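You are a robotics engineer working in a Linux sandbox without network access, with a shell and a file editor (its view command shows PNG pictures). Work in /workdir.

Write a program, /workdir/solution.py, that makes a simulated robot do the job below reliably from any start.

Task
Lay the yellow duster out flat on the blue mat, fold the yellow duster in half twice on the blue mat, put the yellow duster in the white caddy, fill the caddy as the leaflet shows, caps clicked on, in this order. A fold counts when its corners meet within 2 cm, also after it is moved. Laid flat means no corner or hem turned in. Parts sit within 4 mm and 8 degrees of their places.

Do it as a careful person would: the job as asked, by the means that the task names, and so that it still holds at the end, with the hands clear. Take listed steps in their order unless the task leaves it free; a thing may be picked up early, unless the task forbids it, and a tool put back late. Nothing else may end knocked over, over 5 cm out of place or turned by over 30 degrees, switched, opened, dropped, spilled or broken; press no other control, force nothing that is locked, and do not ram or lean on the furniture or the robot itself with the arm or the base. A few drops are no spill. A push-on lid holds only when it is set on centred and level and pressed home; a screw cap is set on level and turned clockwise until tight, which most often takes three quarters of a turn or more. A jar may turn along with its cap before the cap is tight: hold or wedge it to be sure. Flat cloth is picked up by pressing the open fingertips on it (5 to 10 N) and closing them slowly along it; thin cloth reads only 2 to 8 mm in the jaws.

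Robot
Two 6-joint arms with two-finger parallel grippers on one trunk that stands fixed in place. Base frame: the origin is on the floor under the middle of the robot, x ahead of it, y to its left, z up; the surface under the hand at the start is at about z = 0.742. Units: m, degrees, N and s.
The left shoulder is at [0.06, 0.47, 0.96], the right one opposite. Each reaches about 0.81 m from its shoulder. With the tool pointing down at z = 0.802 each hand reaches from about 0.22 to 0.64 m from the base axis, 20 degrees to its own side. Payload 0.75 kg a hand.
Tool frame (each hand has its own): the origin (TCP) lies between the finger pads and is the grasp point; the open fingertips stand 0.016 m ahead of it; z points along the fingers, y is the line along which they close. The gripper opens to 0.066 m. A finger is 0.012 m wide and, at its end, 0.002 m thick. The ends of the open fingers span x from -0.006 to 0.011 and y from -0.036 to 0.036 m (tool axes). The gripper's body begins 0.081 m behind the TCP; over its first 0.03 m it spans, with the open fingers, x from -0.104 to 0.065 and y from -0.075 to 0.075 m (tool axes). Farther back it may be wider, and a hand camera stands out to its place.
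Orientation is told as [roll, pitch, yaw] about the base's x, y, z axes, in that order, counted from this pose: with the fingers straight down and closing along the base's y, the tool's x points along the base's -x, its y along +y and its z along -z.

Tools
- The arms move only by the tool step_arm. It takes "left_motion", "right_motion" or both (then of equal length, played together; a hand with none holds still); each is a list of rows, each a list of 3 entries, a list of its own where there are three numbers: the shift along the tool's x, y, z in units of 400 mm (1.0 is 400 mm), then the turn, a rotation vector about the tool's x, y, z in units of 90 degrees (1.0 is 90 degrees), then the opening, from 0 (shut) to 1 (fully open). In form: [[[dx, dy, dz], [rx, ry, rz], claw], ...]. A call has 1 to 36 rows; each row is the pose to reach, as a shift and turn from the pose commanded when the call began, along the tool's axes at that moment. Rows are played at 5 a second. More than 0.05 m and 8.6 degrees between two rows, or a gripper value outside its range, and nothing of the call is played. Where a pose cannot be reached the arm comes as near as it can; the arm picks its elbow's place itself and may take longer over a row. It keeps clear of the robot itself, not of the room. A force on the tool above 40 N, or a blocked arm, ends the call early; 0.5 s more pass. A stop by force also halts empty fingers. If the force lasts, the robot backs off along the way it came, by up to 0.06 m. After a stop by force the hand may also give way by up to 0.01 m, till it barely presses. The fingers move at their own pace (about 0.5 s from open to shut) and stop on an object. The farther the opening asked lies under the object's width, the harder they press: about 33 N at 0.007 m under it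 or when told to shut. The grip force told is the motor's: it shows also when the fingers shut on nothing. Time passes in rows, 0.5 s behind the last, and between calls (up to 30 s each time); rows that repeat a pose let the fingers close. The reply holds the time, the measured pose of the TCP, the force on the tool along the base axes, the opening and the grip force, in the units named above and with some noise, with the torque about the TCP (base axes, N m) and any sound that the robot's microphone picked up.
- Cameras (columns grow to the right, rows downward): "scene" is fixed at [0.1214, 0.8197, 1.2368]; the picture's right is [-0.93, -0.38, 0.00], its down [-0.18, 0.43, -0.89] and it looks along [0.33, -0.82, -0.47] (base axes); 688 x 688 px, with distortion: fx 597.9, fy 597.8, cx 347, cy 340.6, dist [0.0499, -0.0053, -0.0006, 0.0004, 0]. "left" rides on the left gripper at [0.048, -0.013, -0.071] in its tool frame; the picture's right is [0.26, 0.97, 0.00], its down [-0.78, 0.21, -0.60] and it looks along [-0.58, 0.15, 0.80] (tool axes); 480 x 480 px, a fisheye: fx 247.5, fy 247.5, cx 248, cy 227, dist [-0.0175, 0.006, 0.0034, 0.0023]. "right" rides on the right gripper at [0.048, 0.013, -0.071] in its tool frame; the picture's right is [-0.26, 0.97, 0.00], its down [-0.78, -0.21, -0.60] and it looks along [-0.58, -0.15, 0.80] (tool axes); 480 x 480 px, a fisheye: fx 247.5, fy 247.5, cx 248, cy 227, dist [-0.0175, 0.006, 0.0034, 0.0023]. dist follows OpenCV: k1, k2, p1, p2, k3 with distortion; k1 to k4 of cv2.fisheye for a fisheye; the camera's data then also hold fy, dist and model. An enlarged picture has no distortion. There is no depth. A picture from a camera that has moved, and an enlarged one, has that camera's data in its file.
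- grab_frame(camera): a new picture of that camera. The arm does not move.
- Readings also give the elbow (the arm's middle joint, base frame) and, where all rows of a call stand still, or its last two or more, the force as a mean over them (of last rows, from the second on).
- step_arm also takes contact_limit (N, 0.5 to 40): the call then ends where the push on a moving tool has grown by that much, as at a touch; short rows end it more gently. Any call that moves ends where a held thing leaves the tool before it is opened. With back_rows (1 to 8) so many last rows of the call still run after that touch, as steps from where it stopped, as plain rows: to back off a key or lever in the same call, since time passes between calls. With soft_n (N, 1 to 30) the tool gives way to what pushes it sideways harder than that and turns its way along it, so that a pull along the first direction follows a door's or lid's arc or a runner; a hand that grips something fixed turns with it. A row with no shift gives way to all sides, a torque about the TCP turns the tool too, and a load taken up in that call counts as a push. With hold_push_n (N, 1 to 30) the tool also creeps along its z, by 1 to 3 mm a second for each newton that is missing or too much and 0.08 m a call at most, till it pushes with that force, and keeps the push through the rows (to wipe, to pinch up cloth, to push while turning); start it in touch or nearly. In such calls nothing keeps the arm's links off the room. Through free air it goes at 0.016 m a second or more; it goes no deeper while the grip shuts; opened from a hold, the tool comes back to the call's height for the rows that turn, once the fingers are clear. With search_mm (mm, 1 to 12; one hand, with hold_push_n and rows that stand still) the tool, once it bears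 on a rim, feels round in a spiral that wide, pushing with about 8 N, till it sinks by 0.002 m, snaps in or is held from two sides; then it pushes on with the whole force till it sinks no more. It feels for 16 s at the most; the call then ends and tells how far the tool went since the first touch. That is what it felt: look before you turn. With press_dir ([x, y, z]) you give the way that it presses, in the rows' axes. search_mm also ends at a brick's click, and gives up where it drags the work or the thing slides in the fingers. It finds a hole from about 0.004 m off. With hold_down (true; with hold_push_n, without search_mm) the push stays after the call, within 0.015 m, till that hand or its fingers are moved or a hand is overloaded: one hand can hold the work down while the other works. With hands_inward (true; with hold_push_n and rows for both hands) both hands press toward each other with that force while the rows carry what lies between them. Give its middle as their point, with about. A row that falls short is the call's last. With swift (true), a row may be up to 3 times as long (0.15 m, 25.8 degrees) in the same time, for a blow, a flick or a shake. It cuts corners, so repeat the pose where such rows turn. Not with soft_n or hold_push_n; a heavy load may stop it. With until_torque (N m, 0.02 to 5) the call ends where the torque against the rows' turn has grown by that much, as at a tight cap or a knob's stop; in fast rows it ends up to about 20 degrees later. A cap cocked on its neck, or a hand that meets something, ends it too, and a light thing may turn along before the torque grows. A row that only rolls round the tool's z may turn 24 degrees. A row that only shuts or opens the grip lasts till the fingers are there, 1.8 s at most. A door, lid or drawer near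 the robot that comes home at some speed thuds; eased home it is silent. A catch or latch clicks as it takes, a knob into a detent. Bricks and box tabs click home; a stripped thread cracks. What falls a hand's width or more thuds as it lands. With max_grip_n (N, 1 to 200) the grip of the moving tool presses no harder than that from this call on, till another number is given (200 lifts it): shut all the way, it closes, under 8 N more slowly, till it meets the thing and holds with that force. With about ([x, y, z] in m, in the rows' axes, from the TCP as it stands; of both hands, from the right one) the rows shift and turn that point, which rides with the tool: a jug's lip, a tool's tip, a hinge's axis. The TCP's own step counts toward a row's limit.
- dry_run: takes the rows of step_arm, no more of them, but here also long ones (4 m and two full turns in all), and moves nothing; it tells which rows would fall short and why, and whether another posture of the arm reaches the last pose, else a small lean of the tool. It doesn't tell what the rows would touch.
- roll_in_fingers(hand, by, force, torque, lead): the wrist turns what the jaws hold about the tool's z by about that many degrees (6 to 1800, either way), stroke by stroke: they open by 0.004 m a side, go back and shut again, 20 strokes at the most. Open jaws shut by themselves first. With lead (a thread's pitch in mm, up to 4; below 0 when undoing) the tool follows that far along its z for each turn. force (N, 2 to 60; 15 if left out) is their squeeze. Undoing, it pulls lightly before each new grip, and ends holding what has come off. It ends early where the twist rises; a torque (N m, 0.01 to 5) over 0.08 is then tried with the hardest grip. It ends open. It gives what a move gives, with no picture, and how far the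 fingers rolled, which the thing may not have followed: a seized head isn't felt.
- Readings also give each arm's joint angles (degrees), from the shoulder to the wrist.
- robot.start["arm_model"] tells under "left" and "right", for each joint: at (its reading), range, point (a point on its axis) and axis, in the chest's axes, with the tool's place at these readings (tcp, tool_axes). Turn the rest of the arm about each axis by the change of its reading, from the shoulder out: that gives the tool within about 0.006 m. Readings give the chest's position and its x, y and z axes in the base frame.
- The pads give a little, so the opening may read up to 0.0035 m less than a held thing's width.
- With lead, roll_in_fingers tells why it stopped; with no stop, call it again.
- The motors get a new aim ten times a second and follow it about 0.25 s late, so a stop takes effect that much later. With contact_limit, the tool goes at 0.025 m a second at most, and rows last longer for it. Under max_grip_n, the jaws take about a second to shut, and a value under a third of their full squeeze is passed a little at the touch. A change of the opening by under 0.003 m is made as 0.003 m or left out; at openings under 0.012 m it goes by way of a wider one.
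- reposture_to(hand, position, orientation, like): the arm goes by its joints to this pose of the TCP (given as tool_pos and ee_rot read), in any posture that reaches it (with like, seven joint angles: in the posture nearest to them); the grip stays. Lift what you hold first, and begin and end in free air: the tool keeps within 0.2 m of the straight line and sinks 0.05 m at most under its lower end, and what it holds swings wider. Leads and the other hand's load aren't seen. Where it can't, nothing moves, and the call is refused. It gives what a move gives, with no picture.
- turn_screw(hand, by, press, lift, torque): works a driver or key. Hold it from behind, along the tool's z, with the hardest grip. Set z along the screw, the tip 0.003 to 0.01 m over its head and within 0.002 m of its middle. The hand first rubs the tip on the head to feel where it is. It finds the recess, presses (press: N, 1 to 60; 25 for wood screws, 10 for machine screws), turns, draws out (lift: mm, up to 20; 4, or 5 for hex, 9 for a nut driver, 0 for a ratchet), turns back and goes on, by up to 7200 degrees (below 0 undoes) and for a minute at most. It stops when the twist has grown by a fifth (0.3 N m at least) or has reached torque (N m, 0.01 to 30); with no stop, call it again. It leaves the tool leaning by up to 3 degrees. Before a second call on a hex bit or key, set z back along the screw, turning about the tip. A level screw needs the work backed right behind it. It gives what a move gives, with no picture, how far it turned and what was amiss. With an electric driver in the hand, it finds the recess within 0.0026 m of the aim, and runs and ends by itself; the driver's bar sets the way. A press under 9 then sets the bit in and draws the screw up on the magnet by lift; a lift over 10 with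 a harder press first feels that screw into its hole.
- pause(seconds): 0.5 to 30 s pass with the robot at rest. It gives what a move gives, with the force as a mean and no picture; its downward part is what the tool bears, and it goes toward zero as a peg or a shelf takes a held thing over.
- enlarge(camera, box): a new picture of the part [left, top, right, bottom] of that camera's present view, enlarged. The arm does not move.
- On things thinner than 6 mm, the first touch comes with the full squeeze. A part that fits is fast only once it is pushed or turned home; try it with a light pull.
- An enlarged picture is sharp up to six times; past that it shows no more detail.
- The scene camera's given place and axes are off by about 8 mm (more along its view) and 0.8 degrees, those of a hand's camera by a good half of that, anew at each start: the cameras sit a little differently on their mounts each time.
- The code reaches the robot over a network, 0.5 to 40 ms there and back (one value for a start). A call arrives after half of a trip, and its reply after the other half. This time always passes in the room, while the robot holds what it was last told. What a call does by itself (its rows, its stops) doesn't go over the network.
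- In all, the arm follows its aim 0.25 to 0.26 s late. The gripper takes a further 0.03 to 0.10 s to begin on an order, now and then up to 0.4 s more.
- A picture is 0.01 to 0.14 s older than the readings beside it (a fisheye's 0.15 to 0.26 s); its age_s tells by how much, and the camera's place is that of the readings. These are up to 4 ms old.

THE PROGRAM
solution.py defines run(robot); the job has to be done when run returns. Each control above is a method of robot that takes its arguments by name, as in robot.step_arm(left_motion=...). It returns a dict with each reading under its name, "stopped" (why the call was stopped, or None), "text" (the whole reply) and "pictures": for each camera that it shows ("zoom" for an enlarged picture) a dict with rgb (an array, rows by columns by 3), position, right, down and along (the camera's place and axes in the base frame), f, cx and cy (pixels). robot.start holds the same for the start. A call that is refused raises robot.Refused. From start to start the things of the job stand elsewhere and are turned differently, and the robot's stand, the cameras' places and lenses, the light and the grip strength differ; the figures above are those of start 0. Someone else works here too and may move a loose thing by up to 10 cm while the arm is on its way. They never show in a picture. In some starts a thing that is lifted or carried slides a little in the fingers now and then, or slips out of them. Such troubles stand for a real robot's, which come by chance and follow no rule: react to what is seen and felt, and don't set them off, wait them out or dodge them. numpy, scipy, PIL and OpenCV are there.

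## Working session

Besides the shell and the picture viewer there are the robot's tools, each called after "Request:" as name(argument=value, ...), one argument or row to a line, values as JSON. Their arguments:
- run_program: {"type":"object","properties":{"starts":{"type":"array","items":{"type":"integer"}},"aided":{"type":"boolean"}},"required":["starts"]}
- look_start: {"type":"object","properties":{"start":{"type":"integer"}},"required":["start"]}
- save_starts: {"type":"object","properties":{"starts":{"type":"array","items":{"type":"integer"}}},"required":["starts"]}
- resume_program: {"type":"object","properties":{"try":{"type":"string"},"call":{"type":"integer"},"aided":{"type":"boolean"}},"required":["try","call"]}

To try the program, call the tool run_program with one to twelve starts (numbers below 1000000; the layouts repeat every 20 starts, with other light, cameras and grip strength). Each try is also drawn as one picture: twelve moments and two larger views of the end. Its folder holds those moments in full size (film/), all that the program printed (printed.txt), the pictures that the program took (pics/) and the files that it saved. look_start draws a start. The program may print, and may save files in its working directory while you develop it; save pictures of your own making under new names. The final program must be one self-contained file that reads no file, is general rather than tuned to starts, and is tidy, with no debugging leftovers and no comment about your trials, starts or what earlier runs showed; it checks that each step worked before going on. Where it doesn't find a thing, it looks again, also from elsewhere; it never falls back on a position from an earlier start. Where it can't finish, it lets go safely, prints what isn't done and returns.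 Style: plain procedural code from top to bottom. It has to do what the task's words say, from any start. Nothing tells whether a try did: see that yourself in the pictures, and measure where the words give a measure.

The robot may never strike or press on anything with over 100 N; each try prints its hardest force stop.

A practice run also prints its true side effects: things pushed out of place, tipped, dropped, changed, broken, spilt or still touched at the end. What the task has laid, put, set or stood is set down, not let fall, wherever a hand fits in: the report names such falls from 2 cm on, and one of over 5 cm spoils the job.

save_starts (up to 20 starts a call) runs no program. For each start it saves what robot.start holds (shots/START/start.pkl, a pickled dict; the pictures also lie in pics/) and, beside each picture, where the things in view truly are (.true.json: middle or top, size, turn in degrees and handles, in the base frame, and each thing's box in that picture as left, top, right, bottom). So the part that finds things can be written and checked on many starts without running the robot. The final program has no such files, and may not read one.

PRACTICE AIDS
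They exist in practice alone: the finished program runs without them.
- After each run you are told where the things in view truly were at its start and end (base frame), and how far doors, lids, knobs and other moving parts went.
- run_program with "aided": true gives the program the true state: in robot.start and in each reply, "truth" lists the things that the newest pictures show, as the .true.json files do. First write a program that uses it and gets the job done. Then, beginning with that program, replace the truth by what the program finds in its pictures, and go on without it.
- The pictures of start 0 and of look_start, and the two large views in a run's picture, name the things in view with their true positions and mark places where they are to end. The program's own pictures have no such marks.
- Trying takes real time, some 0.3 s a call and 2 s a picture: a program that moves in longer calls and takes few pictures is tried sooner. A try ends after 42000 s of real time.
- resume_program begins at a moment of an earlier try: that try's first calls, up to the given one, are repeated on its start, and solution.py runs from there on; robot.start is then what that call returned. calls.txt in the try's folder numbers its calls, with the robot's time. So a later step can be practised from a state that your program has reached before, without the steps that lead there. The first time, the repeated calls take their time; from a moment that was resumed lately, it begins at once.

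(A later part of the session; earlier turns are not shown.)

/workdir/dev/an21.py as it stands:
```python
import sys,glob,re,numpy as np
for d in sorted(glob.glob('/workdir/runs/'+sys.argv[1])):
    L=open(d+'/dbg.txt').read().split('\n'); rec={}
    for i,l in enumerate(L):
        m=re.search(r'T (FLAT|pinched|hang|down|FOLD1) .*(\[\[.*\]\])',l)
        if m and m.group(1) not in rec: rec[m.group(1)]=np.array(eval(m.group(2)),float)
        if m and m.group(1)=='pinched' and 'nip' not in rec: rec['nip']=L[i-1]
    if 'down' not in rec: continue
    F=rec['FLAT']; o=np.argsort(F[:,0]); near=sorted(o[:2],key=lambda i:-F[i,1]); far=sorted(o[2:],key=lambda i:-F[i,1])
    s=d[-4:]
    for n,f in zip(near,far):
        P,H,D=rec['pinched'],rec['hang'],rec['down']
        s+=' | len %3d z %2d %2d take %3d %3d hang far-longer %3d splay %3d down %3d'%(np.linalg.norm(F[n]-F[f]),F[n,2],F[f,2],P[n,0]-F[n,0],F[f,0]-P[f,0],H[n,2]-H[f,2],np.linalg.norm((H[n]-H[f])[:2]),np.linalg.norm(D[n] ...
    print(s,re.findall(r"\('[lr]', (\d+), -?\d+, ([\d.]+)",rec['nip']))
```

```bash
cd /workdir && cat src/l_partdo.py; cat dev/e10.py; ls runs | tail -30
```

```text
# ---------------------------------------------------------------- handling the parts

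# The usual and the greatest height of the grip on each part, and its force.
HOLD = {"bottle": (0.056, 0.066, 24), "tube": (0.054, 0.066, 24), "brush": (0.042, 0.048, 24), "blower": (0.050, 0.056, 15),
        "bottle cap": (0.019, 0.019, 15), "tube cap": (0.0115, 0.0115, 15)}
CAP_ON = {"bottle cap": ("bottle", 0.075), "tube cap": ("tube", 0.072)}      # what a cap goes on, and how high its rim then sits
WELL_DEPTH = RIM_Z - FLOOR_Z


def clearance(balls, without=()):
    """The least distance from some balls to the parts, the caddy and what is fixed."""
    local = (balls[:, :2] - S["caddy"][:2]) @ turn_z(S["caddy"][2])[:2, :2]
    beside = np.maximum(np.abs(local - [0.035, 0]) - [0.141, 0.106], 0)
    gaps = [gap(balls, fixed_balls())] + [(off_part(name, place, balls[:, :3]) - balls[:, 3]).min()
                                          for name, place in S["parts"].items() if name not in without]
    return min(gaps + [(norm(np.c_[beside, np.maximum(balls[:, 2] - RIM_Z, 0)]) - balls[:, 3]).min()])


def above_table(goal):
    body = hand_balls(*goal)
    return (body[:, 2] - body[:, 3])[body[:, 3] > 0.022].min() > TABLE_Z + 0.003


def loose_opening(name, play=0.018):
    return min(JAW, 2 * PARTS[name][0] + play)


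def grip_pose(name, place, grip):
    """The open hand round a part. A grip is a heading, a lean from the part's axis, and how far toward the fingertips the axis runs."""
    heading, tilt, ahead = grip
    R = rotvec(unit(np.cross(UP, place[1])) * np.arccos(np.clip(place[1][2], -1, 1))) @ facing(heading, tilt)
    return place[0] + HOLD[name][int(ahead > 0.01)] * place[1] - R @ [0.002, 0, ahead], R, loose_opening(name)


def backed(goal, by, up=0.0):
    return goal[0] - by * goal[1][:, 2] + up * UP, goal[1], goal[2]


def hover_over(name, goal):
    """Drawn back from a grip so far that the fingertips are above the part."""
    return backed(goal, 0.03, max(0.015, PARTS[name][1] - HOLD[name][0] + 0.024 - 0.03 * -goal[1][2, 2]))


def grip_cost(hand, name, place, grip, play=0.018):
    """How awkward a grip on a part in some place is, or None if it cannot be had."""
    goal = grip_pose(name, place, grip)[:2] + (loose_opening(name, play),)
    way = [goal, backed(goal, 0.012, 0.015), hover_over(name, goal), raised(goal, 0.04)]
    if not all(reachable(hand, *point[:2], -0.004) for point in way):
        return None
    clear = min(clearance(fine_balls(*point), [name, CAP_ON.get(name, [None])[0] if place[0][2] > RIM_Z else None]) for point in way)
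    if clear < 0.003 or not above_table(goal):
        return None
    strain = (not reachable(hand, *goal[:2], 0.015)) + 4 * (not reachable(hand, *goal[:2], 0.002))
    return 2 * max(0, 1 - clear / 0.016) ** 2 + 0.5 * strain + (wrap(grip[0] - bearing(hand, place[0])) / 80) ** 2


def best_heading(hand, name, place, tilt, ahead, play=0.018, swings=(0, -15, 15, -30, 30, -45, 45, -60, 60, -80, 80)):
    """The cheapest grip with a given lean, as (cost, grip), or None."""
    best = None
    for swing in swings:
        if best is not None and best[0] <= (swing / 80) ** 2:
            break
        grip = (bearing(hand, place[0]) + swing, tilt, ahead)
        cost = grip_cost(hand, name, place, grip, play)
        if cost is not None and (best is None or cost < best[0]):
            best = cost, grip
    return best


def plan_move(hand, name, targets, play=0.018):
    """How a hand can take a part to one of some places: (cost, grip to take it, place, grip there), or None."""
    best = None
    kinds = [(((tilt - 25) / 30) ** 2 + 100 * (ahead - 0.002), tilt, ahead)
             for tilt in np.arange(5, 66, 5) for ahead in ((0.009,) if name in CAP_ON else (0.002, 0.011))]
    for cost, tilt, ahead in sorted(kinds):
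        taking = None if best is not None and best[0] < cost else best_heading(hand, name, S["parts"][name], tilt, ahead)
        for target in targets if taking else []:
            putting = best_heading(hand, name, target, tilt, ahead, play, *([(0, -25, 25)] if len(targets) > 1 else []))
            if putting:
                if best is None or cost + taking[0] + putting[0] < best[0]:
                    best = cost + taking[0] + putting[0], taking[1], target, putting[1]
                break
    return best


def part_box(name, place, margin=0.012):
    """Points round a part, with a margin."""
    ends = [place[0], place[0] + PARTS[name][1] * place[1]]
    return np.array([end + (PARTS[name][0] + margin) * step for end in ends for step in np.vstack([np.eye(3), -np.eye(3)])])


def refit(name, views, place, spread, axes=np.eye(3), least=0.75):
    """Fit a part in two rounds. Returns its place, or None if it is not about there."""
    for gate, scale in ((0.012, 1.0), (0.004, 0.5)):
        place, share = fit_part(name, views, place, scale * np.array(spread), gate, axes)
    dbg('refit', name, len(views), round(share, 2), off_truth(name, place))  #DBG
    return place if share > least else None


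def check_part(hand, name):
    """Measure a standing part anew from close by. Tells whether it is still about there."""
    place = refit(name, [look(hand, part_box(name, S["parts"][name], 0.02))], S["parts"][name], (0.006, 0.006, 0.0003, 0, 0, 0))
    if place is None:
        forget(name)
    else:
        S["parts"][name] = place
    return place is not None


def forget(name):
    S["last seen"][name] = S["parts"].pop(name)[0][:2]


def holds_part(hand, name):
    thinnest = 0.012 if name == "brush" else 1.5 * PARTS[name][0]
    return thinnest < width(hand) < 2 * PARTS[name][0] + 0.004


def take_part(hand, name, grip):
    """Look at a part from close by, and grip it. Returns its place in the tool's frame, or None."""
    travel({hand: hover_over(name, grip_pose(name, S["parts"][name], grip)), OTHER[hand]: rest_pose(OTHER[hand])}, hold=1)
    if not check_part(hand, name):
        return None
    place = S["parts"][name]
    goal = grip_pose(name, place, grip)
    stopped = move({hand: [hover_over(name, goal), backed(goal, 0.012, 0.015), raised(goal, 0.003 if name in CAP_ON else 0)]}, step=0.02)
    if not stopped:
        settle([hand], 0.001, 2, 0 if name in CAP_ON else 0.002)
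        if name in CAP_ON:
            move({hand: goal})
        set_jaws({hand: 0.0}, hold=1, max_grip_n=HOLD[name][2])
    dbg('gripped', name, np.round(grip, 3), width(hand), S['reply'][hand + '_grip_force'], (miss(hand) * 1000).round(1))  #DBG
    if stopped or not holds_part(hand, name):
        release(hand, name)
        forget(name)
        return None
    forget(name)
    p, R = pose(hand)
    return R.T @ (place[0] - p) * [1, 0, 1], unit(R.T @ place[1] * [1, 0, 1])


def release(hand, name, play=0.018):
    """Open the fingers slowly, and draw them back from a part."""
    S["aim"][hand] = (*S["aim"][hand][:2], width(hand))
    set_jaws({hand: max(width(hand) + 0.004, loose_opening(name, play))}, rows=2)
    move({hand: [backed(S["aim"][hand], 0.012, 0.015), hover_over(name, S["aim"][hand])]}, step=0.02, hold=1)


def held_place(held, tool):
    return tool[0] + tool[1] @ held[0], tool[1] @ held[1]


def pose_for(held, place, R):
    """The pose, with axes near R, in which a held part has some place."""
    axis = R @ held[1]
    R = rotvec(unit(np.cross(axis, place[1])) * np.arccos(np.clip(axis @ place[1], -1, 1))) @ R
    return place[0] - R @ held[0], R, 0.0


def low_way(hand, name, held, goal):
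    """Waypoints that take a held part to a pose, as low as clears everything, so that it comes to no harm if it slips."""
    start, ways = S["aim"][hand], []
    turns = [end[0][:2] + radius * direction(a) for end in (start, goal) for radius in (0.07, 0.13) for a in range(0, 360, 45)]
    for height in (0.014, 0.045, 0.07, 0.1, 0.135):
        first, last = [raised(end, max(0.0, TABLE_Z + height - held_place(held, end)[0][2])) for end in (start, goal)]
        for xy in [(first[0][:2] + last[0][:2]) / 2] + turns:
            legs = norm(xy - first[0][:2]), norm(xy - last[0][:2])
            turn = blend(first, last, legs[0] / (sum(legs) + 1e-6))
            turn = at_height(xy, turn[0][2] + TABLE_Z + height - held_place(held, turn)[0][2]), *turn[1:]
            climb = max(0.0, last[0][2] - turn[0][2])
            ways.append((height + 0.2 * sum(legs) + 2 * climb * legs[1], [first, turn, raised(turn, climb), last]))

    def room(tool):
        skin = rings_of(name, held_place(held, tool), 8).reshape(-1, 3)
        return clearance(np.vstack([np.c_[skin, np.zeros(len(skin))], fine_balls(*tool[:2], width(hand))]))

    least = min(room(start), room(goal)) - 0.001
    for _, way in sorted(ways, key=lambda way: way[0]):
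        passed = [blend(a, b, t) for a, b in zip(way, way[1:]) for t in np.linspace(1, 0, int(norm(a[0] - b[0]) / 0.015) + 2)]
        if all(reachable(hand, *tool[:2], -0.004) and room(tool) > min(0.012, least + 0.15 * min(norm(tool[0] - start[0]), norm(tool[0] - goal[0])))
               for tool in passed):
            dbg('carry', [(held_place(held, w)[0] - [0, 0, TABLE_Z]).round(3).tolist() for w in way])  #DBG
            return way + [goal]
    dbg('carry high')  #DBG
    return [first] + glide(hand, first, last) + [goal]


def carry_part(hand, name, held, goal):
    """Take a held part to a pose. Tells whether it is still held; if not, notes where it was lost."""
    for attempt in range(3):
        if not holds_part(hand, name):
            break
        stopped = move({hand: low_way(hand, name, held, goal)}, step=0.025, hold=1)
        S["last seen"][name] = held_place(held, pose(hand))[0][:2]
        if not stopped:
            return holds_part(hand, name)
    return False


def measure_held(hand, name, held, views, doubt=1.0):
    """How a part sits in the fingers now, or None if it is not there. It may have swivelled between them."""
    p, R = views[0]["tool"]
    spread = doubt * np.array([0.005, 0.001 * len(views), 0.005, 1, 2 if name in CAP_ON else 6, 1])
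    for swivel in (0, 15, -15, 30, -30, 45, -45, 60, -60) if holds_part(hand, name) else ():
        place = refit(name, views, held_place(held, (p, R @ rotvec([0, np.radians(swivel), 0]))), spread, R, 0.9 if swivel else 0.75)
        if place is not None:
            dbg('held', name, swivel, ((R.T @ (place[0] - p) - held[0]) * 1000).round(1).tolist(), np.degrees(R.T @ place[1] - held[1]).round(1).tolist(), width(hand))  #DBG
            return R.T @ (place[0] - p), R.T @ place[1]
    return None


def free_spots(name, near):
    """Places on the mat that are away from the other parts, the nearest to a point first."""
    others = [place[0][:2] for other, place in S["parts"].items() if other != name] + [np.zeros(2)]
    spots = [S["mat"][:2] + [x, y] for x in np.arange(-0.17, 0.16, 0.035) for y in np.arange(-0.17, 0.18, 0.035)]
    return [(at_height(xy, MAT_Z), UP) for xy in sorted(spots, key=lambda xy: norm(xy - near[:2])) if norm(others - xy).min() > 0.09]


def spots_beside_mat(name, views, avoid):
    """Bare places on the table to the left of the mat that are away from the other parts and from a point."""
    others = [place[0][:2] for other, place in S["parts"].items() if other != name]
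    spots = [S["mat"][:2] + [x, MAT_HALF[1] + y] for y in np.arange(0.07, 0.2, 0.02) for x in np.arange(-0.05, 0.26, 0.02)]
    room = [min(norm(np.array(others + [np.zeros(2)]) - xy).min(), norm(avoid - xy) - 0.07, 0.1) for xy in spots]
    bare = [max(sample(colour_mask(view, "plain").astype(np.float32), project(view, box_round(xy, 0.03, TABLE_Z))[None]).mean() for view in views) for xy in spots]
    return [(at_height(spots[i], TABLE_Z), UP) for i in np.argsort(np.negative(room), kind="stable") if room[i] > 0.055 and bare[i] > 0.9]


def clear_mat(views, avoid):
    """Stand aside what is on the mat."""
    for name in SHAPES:
        for attempt in range(3):
            if name in S["parts"] and not on_mat(S["parts"][name][0][:2], 0.01):
                break
            if name in S["parts"] or search_parts([name]):
                plan = plan_move("left", name, spots_beside_mat(name, views, avoid)[:25])
                dbg('clear', name, plan and (round(plan[0], 2), np.round(plan[1], 3), plan[2][0].round(3)))  #DBG
                if plan and on_mat(S["parts"][name][0][:2], 0.01):
                    set_down("left", name, plan)


def lower(hand, goal, step=0.004):
    """Go down to a pose, and once more by what friction has held the hand back."""
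    stopped = move({hand: goal}, step=step)
    if not stopped and miss(hand)[2] < -0.003:
        settle([hand], tries=1)


def fits(hand, name, goal):
    """Tells whether a hand that holds a part can take a pose."""
    balls = fine_balls(*goal[:2], loose_opening(name, 0.004))
    return reachable(hand, *goal[:2], -0.004) and above_table(goal) and clearance(balls, CAP_ON.get(name, ())) > 0.002


def stand(hand, name, held, choices):
    """Stand a held part in the first that will do of some places, each with tool axes, or of the free ones. Tells whether it stands."""
    for attempt in range(3):
        here, R = held_place(held, pose(hand))[0], pose_for(held, (UP, UP), pose(hand)[1])[1]
        spare = [(place, turn_z(bearing(hand, place[0]) + swing - yaw_of(R)) @ R) for place in free_spots(name, here) for swing in (0, 40, -40)]
        target, R = next(((place, R) for place, R in choices + spare if fits(hand, name, pose_for(held, place, R))), spare[0])
        if not carry_part(hand, name, held, raised(pose_for(held, target, R), 0.012)):
            continue
        held = measure_held(hand, name, held, [look(hand, part_box(name, held_place(held, pose(hand)), 0.025))]) or held
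        goal = pose_for(held, target, R)
        if attempt == 2 or fits(hand, name, goal):
            move({hand: raised(goal, 0.012)}, step=0.01)
            lower(hand, raised(goal, -0.002))
            dbg('stood', (miss(hand) * 1000).round(1))  #DBG
            S["parts"][name] = target
            break
    release(hand, name)
    return name in S["parts"] and check_part(hand, name)


def set_down(hand, name, plan):
    """Take a part and stand it somewhere else. Tells whether it stands there."""
    _, taking, target, putting = plan
    held = take_part(hand, name, taking)
    return held is not None and stand(hand, name, held, [(target, grip_pose(name, target, putting)[1])])


def place_in_caddy(name):
    if name in CAP_ON:
        foot, axis = S["parts"][CAP_ON[name][0]]
        return foot + CAP_ON[name][1] * axis, axis
    return well_floor(name), UP


def side_pose(target):
    """A pose from which the left hand sees a point beside the right one, across that one's own view."""
    heading = bearing("left", target)
    for distance in np.arange(0.17, 0.6, 0.02):
        R = facing(heading, 45)
        p = target - distance * at_height(direction(heading), -0.4)
        if reachable("left", p, R, 0.01) and arms_gap((p, R, JAW), S["aim"]["right"]) > 0.05 and clearance(hand_balls(p, R, JAW)) > 0.02:
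            return p, R, JAW
    return rest_pose("left")


def well_in_view(name, view):
    """The place of a well's floor as a picture shows it, or None. The right hand's pictures keep track of the caddy."""
    caddy, score = fit_caddy([view], S["caddy"], WELLS, [(0.002, 6, 0, 0), (0.001, 2, 2, 1), (0.0005, 2, 1, 1)])
    foot = at_height(caddy[:2] + turn_z(caddy[2])[:2, :2] @ [WELL_ROW, WELLS[name][0]], caddy[3] - WELL_DEPTH)
    dbg('well', name, view['camera'], round(score, 1), ((foot - well_floor(name)) * 1000).round(1).tolist())  #DBG
    if score > 2.5 and view["camera"] == "right":
        shift_caddy(caddy)
    return (foot, UP) if score > 2.5 else None


def sight(name, held, doubt):
    """Look at the part in the right hand, and at what it goes into or onto, with both hands' cameras.

    Returns how it is held and the place it has to go to; each is None if it is not seen."""
    place = held_place(held, pose("right"))
    below, height = CAP_ON.get(name, (None, 0))
    box = np.vstack([part_box(name, place), part_box(below, S["parts"][below]) if below else box_round(well_floor(name), 0.045, RIM_Z)])
    views = [look(hand, box) for hand in ("right", "left")]
    if below:
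        S["parts"][name] = place
        found = [refit(below, [view], S["parts"][below], (0.004, 0.004, 0.0015, 0.7, 0.7, 0)) for view in views]
        S["parts"][below] = (at_height(found[0][0] + height * found[0][1], FLOOR_Z), UP) if found[0] else S["parts"][below]
        del S["parts"][name]
    else:
        found = [well_in_view(name, view) for view in views]
    targets = [there and (there[0] + height * there[1], UP) for there in found]
    if all(targets):
        S["side shift"] = targets[0][0] - targets[1][0]
    views[1]["p"] = views[1]["p"] + S["side shift"]
    return measure_held("right", name, held, views, doubt), targets[0]


def way_in(name, held, R):
    """Steps into a part's place, each a shift from there and an axis.

    A part dips one edge of its foot past the rim, moves up to the wall on that side, and straightens as it goes down."""
    mouth = PARTS[CAP_ON[name][0]][1] - CAP_ON[name][1] if name in CAP_ON else WELL_DEPTH
    if name == "bottle cap":
        return [((mouth + 0.006) * UP, UP), (-0.001 * UP, UP)]
    for lean, side in ((18, -1), (18, 1), (13, -1), (13, 1), (8, -1), (8, 1), (0, 1)):
        slant = side * np.tan(np.radians(lean)) * at_height(direction(yaw_of(R)), 0)
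        way = [(aside * (-slant if name in CAP_ON else slant) + (mouth + height) * UP, unit(UP + share * slant))
               for aside, height, share in ((-0.007, PARTS[name][0] * norm(slant) + 0.005, 1), (-0.007, -0.001, 1), (0.006, -0.002, 1),
                                            (0.005, -0.006, 0.5), (0.002, -0.011, 0))]
        if all(fits("right", name, step_pose(held, place_in_caddy(name), step, R)) for step in way):
            break
    dbg('way in', lean, side)  #DBG
    return way


def step_pose(held, target, step, R):
    return pose_for(held, (target[0] + step[0], step[1]), R)


def line_up(name, held, R):
    """Bring the held part to the start of its way in. Returns how it is held, its place or None, and the way."""
    for attempt in range(3):
        now, target = sight(name, held, 0.5 if attempt else 1.0)
        held = now or held
        way = way_in(name, held, R)
        if now is None or target is None or not fits("right", name, pose_for(held, target, R)):
            return held, None, way
        off = held_place(held, pose("right"))[0] - target[0] - way[0][0]
        dbg('line', (off * 1000).round(1).tolist(), 'truly', true_off(name))  #DBG
        if norm(off[:2]) < 0.0018 and abs(off[2]) < 0.004:
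            break
        goal = step_pose(held, target, way[0], R)
        if abs(off[2]) > 0.004 or attempt == 0:
            move({"right": [raised(goal, max(0, off[2])), goal]}, step=0.005, turn=4)
        S["aim"]["right"] = goal
        settle(["right"], 0.0008, 3, 0.002)
    return held, target, way


def enter(name, held, target, way, R):
    """Follow the way in, and go down to the floor of the well. Tells whether nothing held the hand up."""
    for steps in filter(len, (way[1:3], way[3:])):
        stopped = move({"right": [step_pose(held, target, step, R) for step in steps]}, step=0.003, turn=3)
        dbg('entered', (miss('right') * 1000).round(1), S['reply']['right_force'], true_off(name))  #DBG
    if stopped or miss("right")[2] < -0.0058:
        return False
    if name in WELLS:
        target = well_in_view(name, look("right", box_round(well_floor(name), 0.08, RIM_Z))) or target
        lower("right", raised(pose_for(held, target, R), -0.001), 0.006)
        dbg('bottomed', (miss('right') * 1000).round(1), true_off(name))  #DBG
    return miss("right")[2] > -0.009 and holds_part("right", name)


def seen_in_place(name):
    views = [look(hand, part_box(name, S["parts"][name], 0.02)) for hand in HANDS]
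    views[0]["p"] = views[0]["p"] + S["side shift"]
    return refit(name, views, S["parts"][name], (0.002, 0.002, 0.0005, 0.5, 0.5, 0), least=0.65) is not None


def bring(name, plan):
    """Take a part to its place in the caddy; if that fails, stand it back on the mat. Tells whether it is seen in its place."""
    _, taking, target, putting = plan
    held, R = take_part("right", name, taking), grip_pose(name, target, putting)[1]
    if held is None:
        return False
    for attempt in range(3):
        start = step_pose(held, place_in_caddy(name), way_in(name, held, R)[0], R)
        if not fits("right", name, start) or not carry_part("right", name, held, raised(start, 0.011)):
            break
        travel({"left": side_pose(held_place(held, start)[0])}, hold=1)
        held, target, way = line_up(name, held, R)
        if target is None:
            break
        if enter(name, held, target, way, R):
            S["parts"][name] = place_in_caddy(name)
            release("right", name, 0.012)
            if not seen_in_place(name):
                forget(name)
            return name in S["parts"]
        move({"right": raised(step_pose(held, target, (way[0][0], UP), R), 0.011)}, step=0.01)
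    dbg('BACK')  #DBG
    travel({"left": rest_pose("left")})
    stand("right", name, held, [])
    find_caddy()
    return False


def press_cap(name, clicks):
    """Push a cap home with the shut fingertips. Tells whether a click has been heard since there were so many."""
    for attempt in range(2):
        if S["clicks"] > clicks:
            break
        top = S["parts"][name][0] + (PARTS[name][1] + 0.002) * UP
        heading = bearing("right", top)
        R = facing(heading, least_tilt("right", [top, top + 0.04 * UP], heading, 60, 0.008, 7.5) or 45)
        goal = top - R @ [0.0065, 0, 0.016], R, 0.0
        move({"right": [raised(goal, 0.04), raised(goal, 0.006)]}, step=0.015)
        settle(["right"], 0.001, 3, 0.002)
        for force in (10, 18, 26, 33, 40, 46, 51, 55):
            stopped = move({"right": pressed("right", goal, force)}, step=0.004)
            dbg('pushed', force, ((goal[0] - pose('right')[0]) * 1000).round(1), S['reply']['right_force'], S['clicks'] - clicks)  #DBG
            if stopped or S["clicks"] > clicks or norm(S["reply"]["right_force"]) > 36 or (goal[0] - pose("right")[0])[2] > 0.01:
                break
        move({"right": goal}, step=0.01)
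        move({"right": backed((*goal[:2], JAW), 0.03, 0.02)}, step=0.02, hold=1)
        dbg('capped', S['clicks'] - clicks, true_off(name), true_off(CAP_ON[name][0]))  #DBG
    return S["clicks"] > clicks


def hand_over(name):
    """Let the left hand stand a part where the right one reaches it, or first whatever is in its way."""
    shoulder, there = S["shoulder"]["right"][:2], S["parts"][name][0]
    reach = np.clip(norm(caddy_point([WELL_ROW, 0.08]) - shoulder), 0.56, 0.66)
    near = [other for other, place in S["parts"].items() if other not in S["stowed"] and norm(place[0] - there) < 0.15]
    for other in sorted(near, key=lambda other: norm(S["parts"][other][0] - there)):
        spots = [place for place in free_spots(other, S["parts"][other][0]) if abs(norm(place[0][:2] - shoulder) - reach) < 0.05]
        plan = plan_move("left", other, spots) if other == name or ground_at(S["parts"][other][0]) < MAT_Z else None
        dbg('plan left', other, plan and (round(plan[0], 2), np.round(plan[1], 3), plan[2][0].round(3)))  #DBG
        if plan:
            set_down("left", other, plan)
            return
    forget(name)


def stow(name):
    """Put one part in its place in the caddy. Tells whether it is there."""
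    for attempt in range(8):
        missing = [other for other in SHAPES if other not in S["parts"] and (other == name or attempt == 1)]
        if missing and not search_parts(missing) and name not in S["parts"]:
            return False
        plan, clicks = plan_move("right", name, [place_in_caddy(name)], 0.012), S["clicks"]
        dbg('plan right', name, plan and (round(plan[0], 2), np.round(plan[1], 3), np.round(plan[3], 3)))  #DBG
        if plan is None:
            hand_over(name)
        elif bring(name, plan) and (name in WELLS or press_cap(name, clicks)):
            return True
    return False


def fill_caddy():
    """Stand the parts in their wells and put the caps on, in the leaflet's order."""
    for name in SHAPES:
        if not stow(name):
            raise GiveUp("the %s is not in its place" % name)
        S["stowed"].add(name)
        checkpoint(name.replace(' ', ''))  #DBG
def fr(hand, q):
    g = np.abs(sag(hand, q))
    return np.radians([0.28, 0.25, 0.5, 0.12, 0.15, 0.33]) + [0, 0.5, 0, 0, 0, 0] * g
def steer(hand, goal, point, mode):
    p, R, opening = goal
    q = S["joints"][hand]; true = q + S["offset"][hand]
    def off(x):
        a, B = forward(hand, x)[:2]
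        return np.r_[(p + R @ point - a - B @ point) / 0.0003, rotlog(R @ B.T) / np.radians(1.5)]
    e = off(true); J = np.array([(e - off(true + 1e-5 * d)) / 1e-5 for d in np.eye(6)]).T
    for free in ([1, 3, 4, 5], [0, 1, 2, 3, 4, 5])[mode:]:
        step = np.zeros(6); step[free] = np.linalg.lstsq(J[:, free], e, rcond=None)[0]
        if norm(e - J @ step) < 1.4: break
    u = inverse(hand, *S["command"][hand], q) + sag(hand, q) - q
    s = np.sign(step) * (np.abs(step) > np.radians(0.05))
    u = np.where(s == 0, 0.5 * u, s * np.maximum(s * u, fr(hand, q)))
    send({hand: [(*forward(hand, q + step - sag(hand, q) + u)[:2], opening)]})
    return len(free)
def body(robot):
    begin(robot); S['mat'] = np.array([0.5, 0, 0.]); hand = 'right'; find_track(hand)
    rng = np.random.default_rng(start_no()); pt = np.array([0.02, 0, 0.05]); res = []
    for i in range(8):
        mode = i % 4
        xy = np.array([rng.uniform(.55, .68), rng.uniform(-.3, -.15)]); b = bearing(hand, xy) + rng.uniform(-20, 20)
        tilt = least_tilt(hand, [at_height(xy, .83), at_height(xy, .9)], b, 60, .012, 20)
        g = (at_height(xy, 0.86), facing(b, tilt), JAW)
        travel({hand: raised(g, 0.01)}, hold=1)
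        out = []
        for z in (0, 0, -.004, -.008, -.012, -.016, -.02):
            goal = raised(g, z)
            if mode < 2: n = steer(hand, goal, pt, mode); S['aim'][hand] = goal
            elif mode == 2:
                move({hand: goal}, step=0.004)
                if z == 0: settle([hand], 0.0007, 1)
            elif z == 0 and not out: move({hand: goal})
            else: send({hand: [(*S['command'][hand], JAW)] * 3})
            a, B = pose(hand); e = ((raised(g, 0) if mode == 3 else goal)[0] + goal[1] @ pt - a - B @ pt) * 1000; d = direction(bearing(hand, xy))
            out.append([e[:2] @ d, cross(d, e[:2]), e[2], np.degrees(norm(rotlog(goal[1] @ B.T)))])
        res.append((mode, np.array(out))); dbg(mode, tilt, np.array(out).T.round(1).tolist())
    pickle.dump(res, open('res.pkl', 'wb'))
033_start3128
033_start3158
033_start3179
033_start3185
033_start3215
033_start3237
034_start3314
034_start3321
034_start3343
034_start3366
034_start3380
034_start3402
034_start3415
034_start3437
035_start4087
035_start4108
035_start4122
035_start4144
035_start4161
035_start4183
035_start4206
035_start4238
035_start4240
035_start4273
035_start4285
035_start4317
036_start4317
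037_start4317
038_start4317
039_start4317
```

```bash
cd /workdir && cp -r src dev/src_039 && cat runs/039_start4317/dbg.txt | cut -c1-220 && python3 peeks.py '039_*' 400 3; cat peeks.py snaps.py
```

```text
[0 0s] VARIANT {}
[87 124s] T FLAT 0.95 [305, 314, 314, 303, 428, 446] [[326, 94, 14], [631, 102, 3], [625, -212, 1], [311, -208, 1]]
[91 134s] nip ('l', 18, -92, 0.0024, 19.9, [-4.0, 1.0, -7.0]) ('r', 18, 88, 0.0024, 19.5, [-3.0, -3.0, -6.0])
[92 135s] T pinched 0.87 [273, 315, 258, 317, 414, 412] [[336, 102, 7], [609, 96, 4], [597, -219, 1], [339, -215, 1]]
[93 139s] P hang w 0.0022 f 19.0 F [4.4, -5.7, -0.2] miss [-1.5, 0.9, 0.8]
[93 139s] T hang 0.11 [9, 308, 24, 315, 304, 318] [[241, 86, 33], [248, 90, 38], [237, -218, 44], [244, -227, 65]]
[95 142s] P down w 0.0022 f 19.3 F [-7.6, 4.1, 1.7] miss [1.3, -0.2, 0.4]
[95 142s] T down 0.49 [14, 317, 22, 317, 307, 326] [[320, 91, 12], [329, 101, 7], [316, -216, 4], [336, -225, 1]]
[101 148s] T FOLD1 0.51 [14, 316, 22, 317, 306, 326] [[321, 91, 12], [329, 101, 7], [316, -215, 4], [335, -225, 1]]
[101 148s] CHECKPOINT f1 101
[103 152s] hem [ 0.3163 -0.0587] [ 0.3173 -0.0587] [ 0.4751 -0.0614]
[103 152s] P hover w 0.0434 f 0.1 F [-3.4, 9.4, 1.9] miss [-0.9, 2.0, 3.6]
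[103 152s] T hover 0.51 [14, 316, 22, 317, 306, 326] [[321, 91, 12], [329, 101, 7], [316, -215, 4], [335, -225, 1]]
[108 159s] nip ('l', 36, -1, 0.0024, 19.9, [-3.0, 4.0, -8.0]) ('r', 18, -1, 0.0083, 17.6, [-3.0, 1.0, -7.0])
[110 162s] P lifted w 0.0022 f 20.3 F [1.4, -2.2, -3.4] miss [-0.1, -4.4, 4.3]
[110 162s] T lifted 0.43 [14, 262, 22, 256, 247, 270] [[323, 66, 11], [325, 80, 9], [308, -181, 6], [327, -190, 1]]
[112 166s] P hang w 0.0022 f 20.0 F [2.3, -5.5, -0.1] miss [0.2, -0.3, -1.7]
[112 166s] T hang 0.08 [12, 24, 38, 50, 30, 41] [[325, 146, 49], [326, 143, 37], [326, 119, 36], [358, 127, 17]]
[114 169s] P down w 0.0022 f 19.6 F [-2.9, 12.8, 2.1] miss [-0.8, -2.8, 3.0]
[114 169s] T down 0.25 [12, 8, 33, 41, 14, 34] [[319, 35, 14], [322, 44, 7], [324, 39, 1], [354, 52, 1]]
[120 174s] T FOLD2 0.26 [12, 9, 34, 43, 14, 34] [[318, 34, 13], [322, 44, 8], [324, 39, 1], [355, 52, 2]]
[120 174s] CHECKPOINT f2 120
[120 174s] wall 335
9
import sys,glob,cv2,numpy as np,os
size=int(sys.argv[2]); cols=int(sys.argv[3])
fs=[]
for d in sorted(glob.glob('/workdir/runs/'+sys.argv[1])):
    f=sorted(glob.glob(d+'/peek_*.png')+glob.glob(d+'/snap_*.png'),key=lambda f:f[-8:-4])
    if len(sys.argv)>4: f=f[int(sys.argv[4]):int(sys.argv[5]) if len(sys.argv)>5 else None]
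    fs+=f
ims=[cv2.resize(cv2.imread(f),(size,size),interpolation=cv2.INTER_AREA) for f in fs]
while len(ims)%cols: ims.append(ims[0]*0)
cv2.imwrite('/workdir/v/a.png',np.vstack([np.hstack(ims[i:i+cols]) for i in range(0,len(ims),cols)])); print(len(fs))
import sys,glob,cv2,numpy as np
# snaps.py RUNGLOB [size] [first] [last]: one row of plan snapshots for each start
ds=sorted(glob.glob('/workdir/runs/'+sys.argv[1]),key=lambda d:(d.split('/')[-1][:3],int(d.split('start')[-1].split('_')[0])))
n=int(sys.argv[2]) if len(sys.argv)>2 else 260
a=int(sys.argv[3]) if len(sys.argv)>3 else 0; b=int(sys.argv[4]) if len(sys.argv)>4 else 99
rows=[[cv2.resize(cv2.imread(f),(n,n),interpolation=cv2.INTER_AREA) for f in sorted(glob.glob(d+'/snap_*.png'))[a:b]] for d in ds]
rows=[r for r in rows if r]
w=max(len(r) for r in rows); k=max(1,1700//(w*n))
rows=[np.hstack(r+[np.zeros((n,n,3),np.uint8)]*(w-len(r))) for r in rows]
while len(rows)%k: rows.append(rows[0]*0)
cv2.imwrite('/workdir/v/a.png',np.vstack([np.hstack(rows[i:i+k]) for i in range(0,len(rows),k)]))
```

View /workdir/v/a.png

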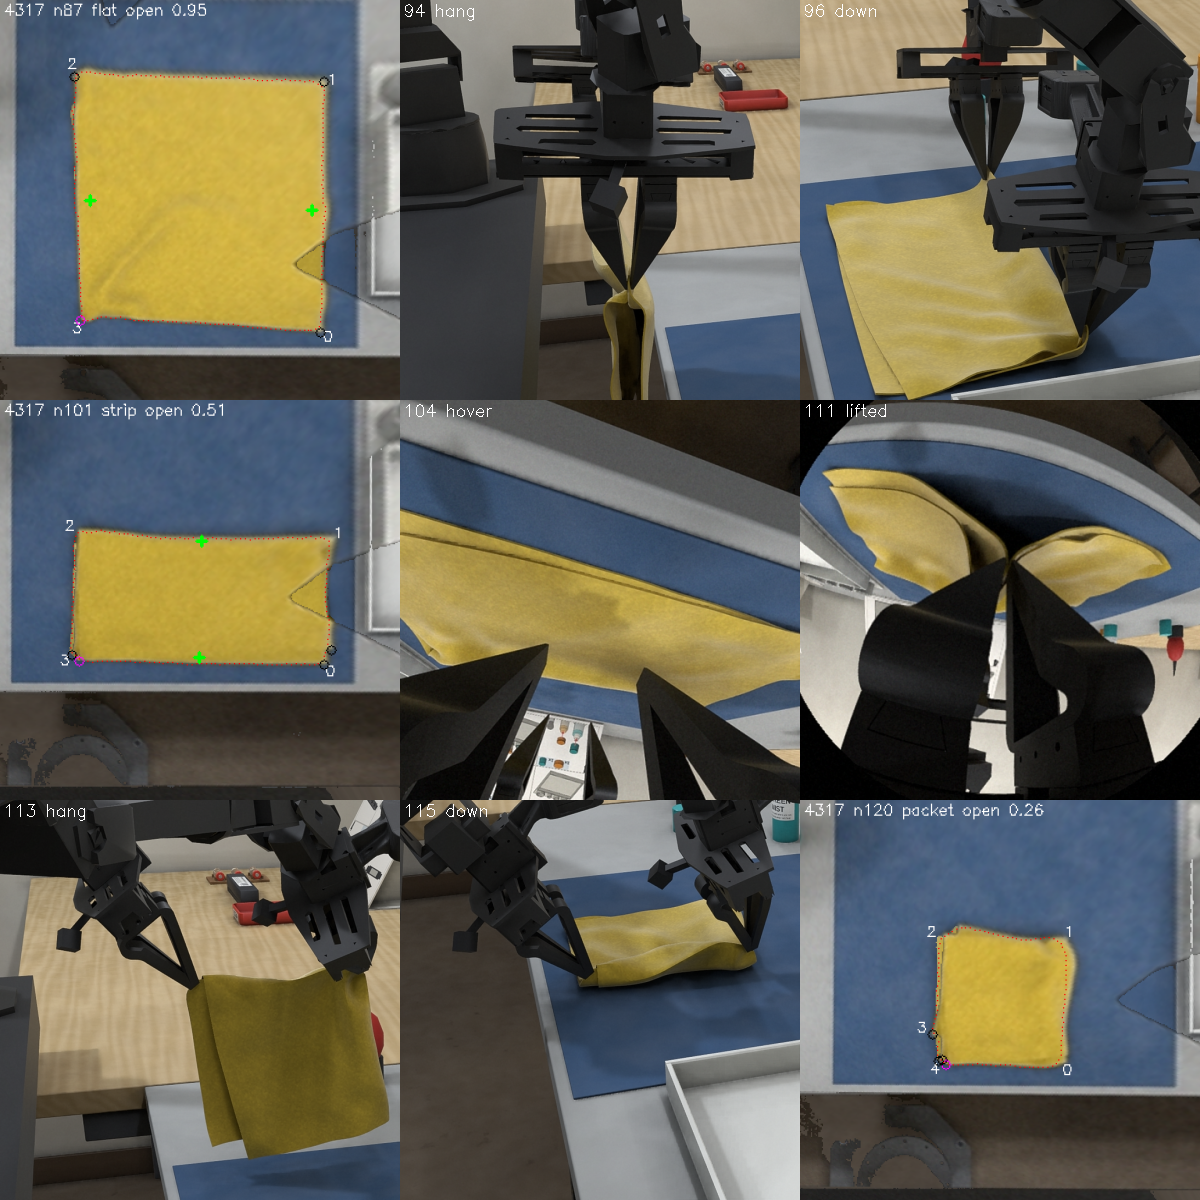

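```bash
cd /workdir && python3 dev/an21.py '035_*'; grep -h " T \|nip" runs/026_*/dbg.txt | cut -c1-200 | head -30; python3 - <<'E'
import pickle
log,st=pickle.load(open('/workdir/runs/039_start4317/log.pkl','rb'))
for e in log:
    if e.get('truth'):
        for t in e['truth']:
            if t['name']=='yellow duster': print(t); raise SystemExit
E
```

```text
4087 | len 305 z 12  6 take  13  16 hang far-longer   3 splay  38 down  17 | len 315 z  1  1 take  14  20 hang far-longer -11 splay  30 down   5 [('18', '0.002'), ('18', '0.0023')]
4108 | len 303 z 15  1 take  11  18 hang far-longer   1 splay  26 down  15 | len 316 z  1  1 take  24  25 hang far-longer -13 splay   8 down   3 [('18', '0.0022')]
4122 | len 308 z 15  7 take  15  18 hang far-longer  -2 splay  32 down  10 | len 315 z  1  4 take  27  22 hang far-longer   1 splay   4 down  16 [('18', '0.0028')]
4144 | len 298 z  1  8 take   3  21 hang far-longer  -3 splay  37 down  21 | len 316 z  3  7 take  30  21 hang far-longer -26 splay  22 down  17 [('12', '0.0022'), ('18', '0.0055')]
4161 | len 304 z  9 14 take  15  13 hang far-longer  -9 splay  13 down  15 | len 308 z  1  1 take  12  20 hang far-longer   0 splay  13 down   7 [('18', '0.0024'), ('15', '0.0024')]
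4183 | len 302 z 12  1 take   9  19 hang far-longer   2 splay  25 down  19 | len 298 z  3  1 take  27   7 hang far-longer -15 splay  10 down   4 [('12', '0.0023')]
4206 | len 307 z  9 10 take  15  17 hang far-longer  -6 splay  26 down  17 | len 307 z  3  1 take  15  14 hang far-longer  -6 splay  19 down   5 [('18', '0.0023'), ('18', '0.0022')]
4240 | len 309 z  4  1 take  10  21 hang far-longer   6 splay  42 down  19 | len 316 z  1  1 take  15  24 hang far-longer  -7 splay  10 down   5 [('18', '0.0023'), ('18', '0.0027')]
4285 | len 316 z  1  2 take  17  21 hang far-longer  -8 splay  36 down   3 | len 305 z 11 14 take  17  15 hang far-longer  -1 splay  25 down  16 [('18', '0.0025'), ('18', '0.0019')]
4317 | len 305 z 14  3 take  18  16 hang far-longer  -3 splay  13 down  11 | len 314 z  1  1 take  13  27 hang far-longer -15 splay   5 down   5 [('18', '0.0099'), ('18', '0.0066')]
{'name': 'yellow duster', 'centre': [0.48, -0.056, 0.744], 'corners': [[0.63, -0.212, 0.743], [0.635, 0.102, 0.745], [0.33, 0.093, 0.756], [0.316, -0.209, 0.743]], 'top_z': 0.756, 'own_corners': [[0.33, 0.093, 0.756], [0.635, 0.102, 0.745], [0.63, -0.212, 0.743], [0.316, -0.209, 0.743]], 'lies_open': 0.95}
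```

```bash
cd /workdir && ls runs/026*; cut -c1-230 runs/026*/dbg.txt | head -40; ls runs/036* runs/037* | head -40
```

```text
calls.txt
ck_f2.pkl
cloth_0131.pkl
cloth_0156.pkl
cloth_0168.pkl
dbg.txt
film.png
log.pkl
printed.txt
snap_0131.png
snap_0156.png
snap_0168.png
solution.py
[131 194s] [[0.357, -0.124], [0.666, -0.131], [0.674, 0.026], [0.348, 0.029]]
[131 194s] push -89.7516080793107 -0.766044443118978
[133 197s] edge [0.5109 0.0343] [0.5109 0.0273]
[133 197s]  open 0.5 top 0.763 [[0.659, 0.025, 0.743], [0.343, 0.019, 0.745], [0.351, 0.03, 0.744], [0.669, 0.025, 0.748]]
[136 203s] dragged [-0.0037 -0.001  -0.0031]
[138 205s] edge [0.5109 0.0293]
[138 205s]  open 0.5 top 0.766 [[0.659, 0.024, 0.743], [0.343, 0.019, 0.744], [0.361, 0.032, 0.743], [0.662, 0.025, 0.751]]
[138 205s] poses (27, -90) (30, 90)
[142 214s] pinched 3.4 ('l', 9.2, 0.007, 18.0) ('r', 10.5, 0.0042, 18.3)
[143 215s] lifted ('l', 0.007, 18.3) ('r', 0.0042, 18.3)
[145 216s] both open 0.42 top 0.811 [[0.637, 0.028, 0.743], [0.377, 0.026, 0.744], [0.382, 0.03, 0.744], [0.642, 0.024, 0.748]]
[145 216s] lean 30 1 0.022
[147 220s] hang open 0.1 top 0.925 [[0.612, 0.025, 0.767], [0.608, 0.033, 0.77], [0.583, 0.024, 0.774], [0.629, 0.011, 0.766]]
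[147 220s] lean 30 1 0.026
[149 223s] down open 0.24 top 0.773 [[0.508, 0.03, 0.744], [0.506, 0.033, 0.743], [0.5, 0.026, 0.743], [0.514, 0.017, 0.757]]
[156 228s] F2 True [3.0, 9.0, 20.0, 18.0, 9.0, 21.0]
[156 228s]  open 0.26 top 0.77 [[0.508, 0.031, 0.744], [0.506, 0.033, 0.743], [0.501, 0.026, 0.743], [0.515, 0.018, 0.754]]
[156 228s] CHECKPOINT f2 156
[157 230s] poses (20, 49)
[160 238s] pinched 3.7 ('r', 9.0, 0.0063, 16.6)
[161 240s] lifted ('r', 0.0059, 16.6)
[161 240s] lifted open 0.21 top 0.795 [[0.508, 0.026, 0.768], [0.508, 0.025, 0.761], [0.499, 0.021, 0.766], [0.508, 0.025, 0.767]]
[162 244s] over open 0.12 top 1.027 [[0.448, -0.444, 0.998], [0.447, -0.447, 0.991], [0.439, -0.449, 0.997], [0.448, -0.446, 0.997]]
[168 252s] CADDY [6.0, 13.0, 27.0, 16.0, 16.0, 18.0]
[168 252s]  open 0.24 top 0.778 [[0.592, -0.306, 0.749], [0.587, -0.308, 0.747], [0.578, -0.309, 0.757], [0.603, -0.317, 0.749]]
[168 252s] wall 413
runs/036_start4317:
calls.txt
ck_f1.pkl
ck_f2.pkl
cloth_0087.pkl
cloth_0099.pkl
cloth_0124.pkl
dbg.txt
film
film.png
log.pkl
peek_0102.png
peek_0104.png
peek_0106.png
peek_0108.png
peek_0110.png
peek_0112.png
peek_0114.png
peek_0117.png
peek_0119.png
peek_0121.png
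pics
printed.txt
snap_0087.png
snap_0099.png
snap_0124.png
solution.py

runs/037_start4317:
calls.txt
dbg.txt
film
film.png
log.pkl
peek_0103.png
peek_0104.png
peek_0108.png
peek_0109.png
peek_0118.png
peek_0119.png
```

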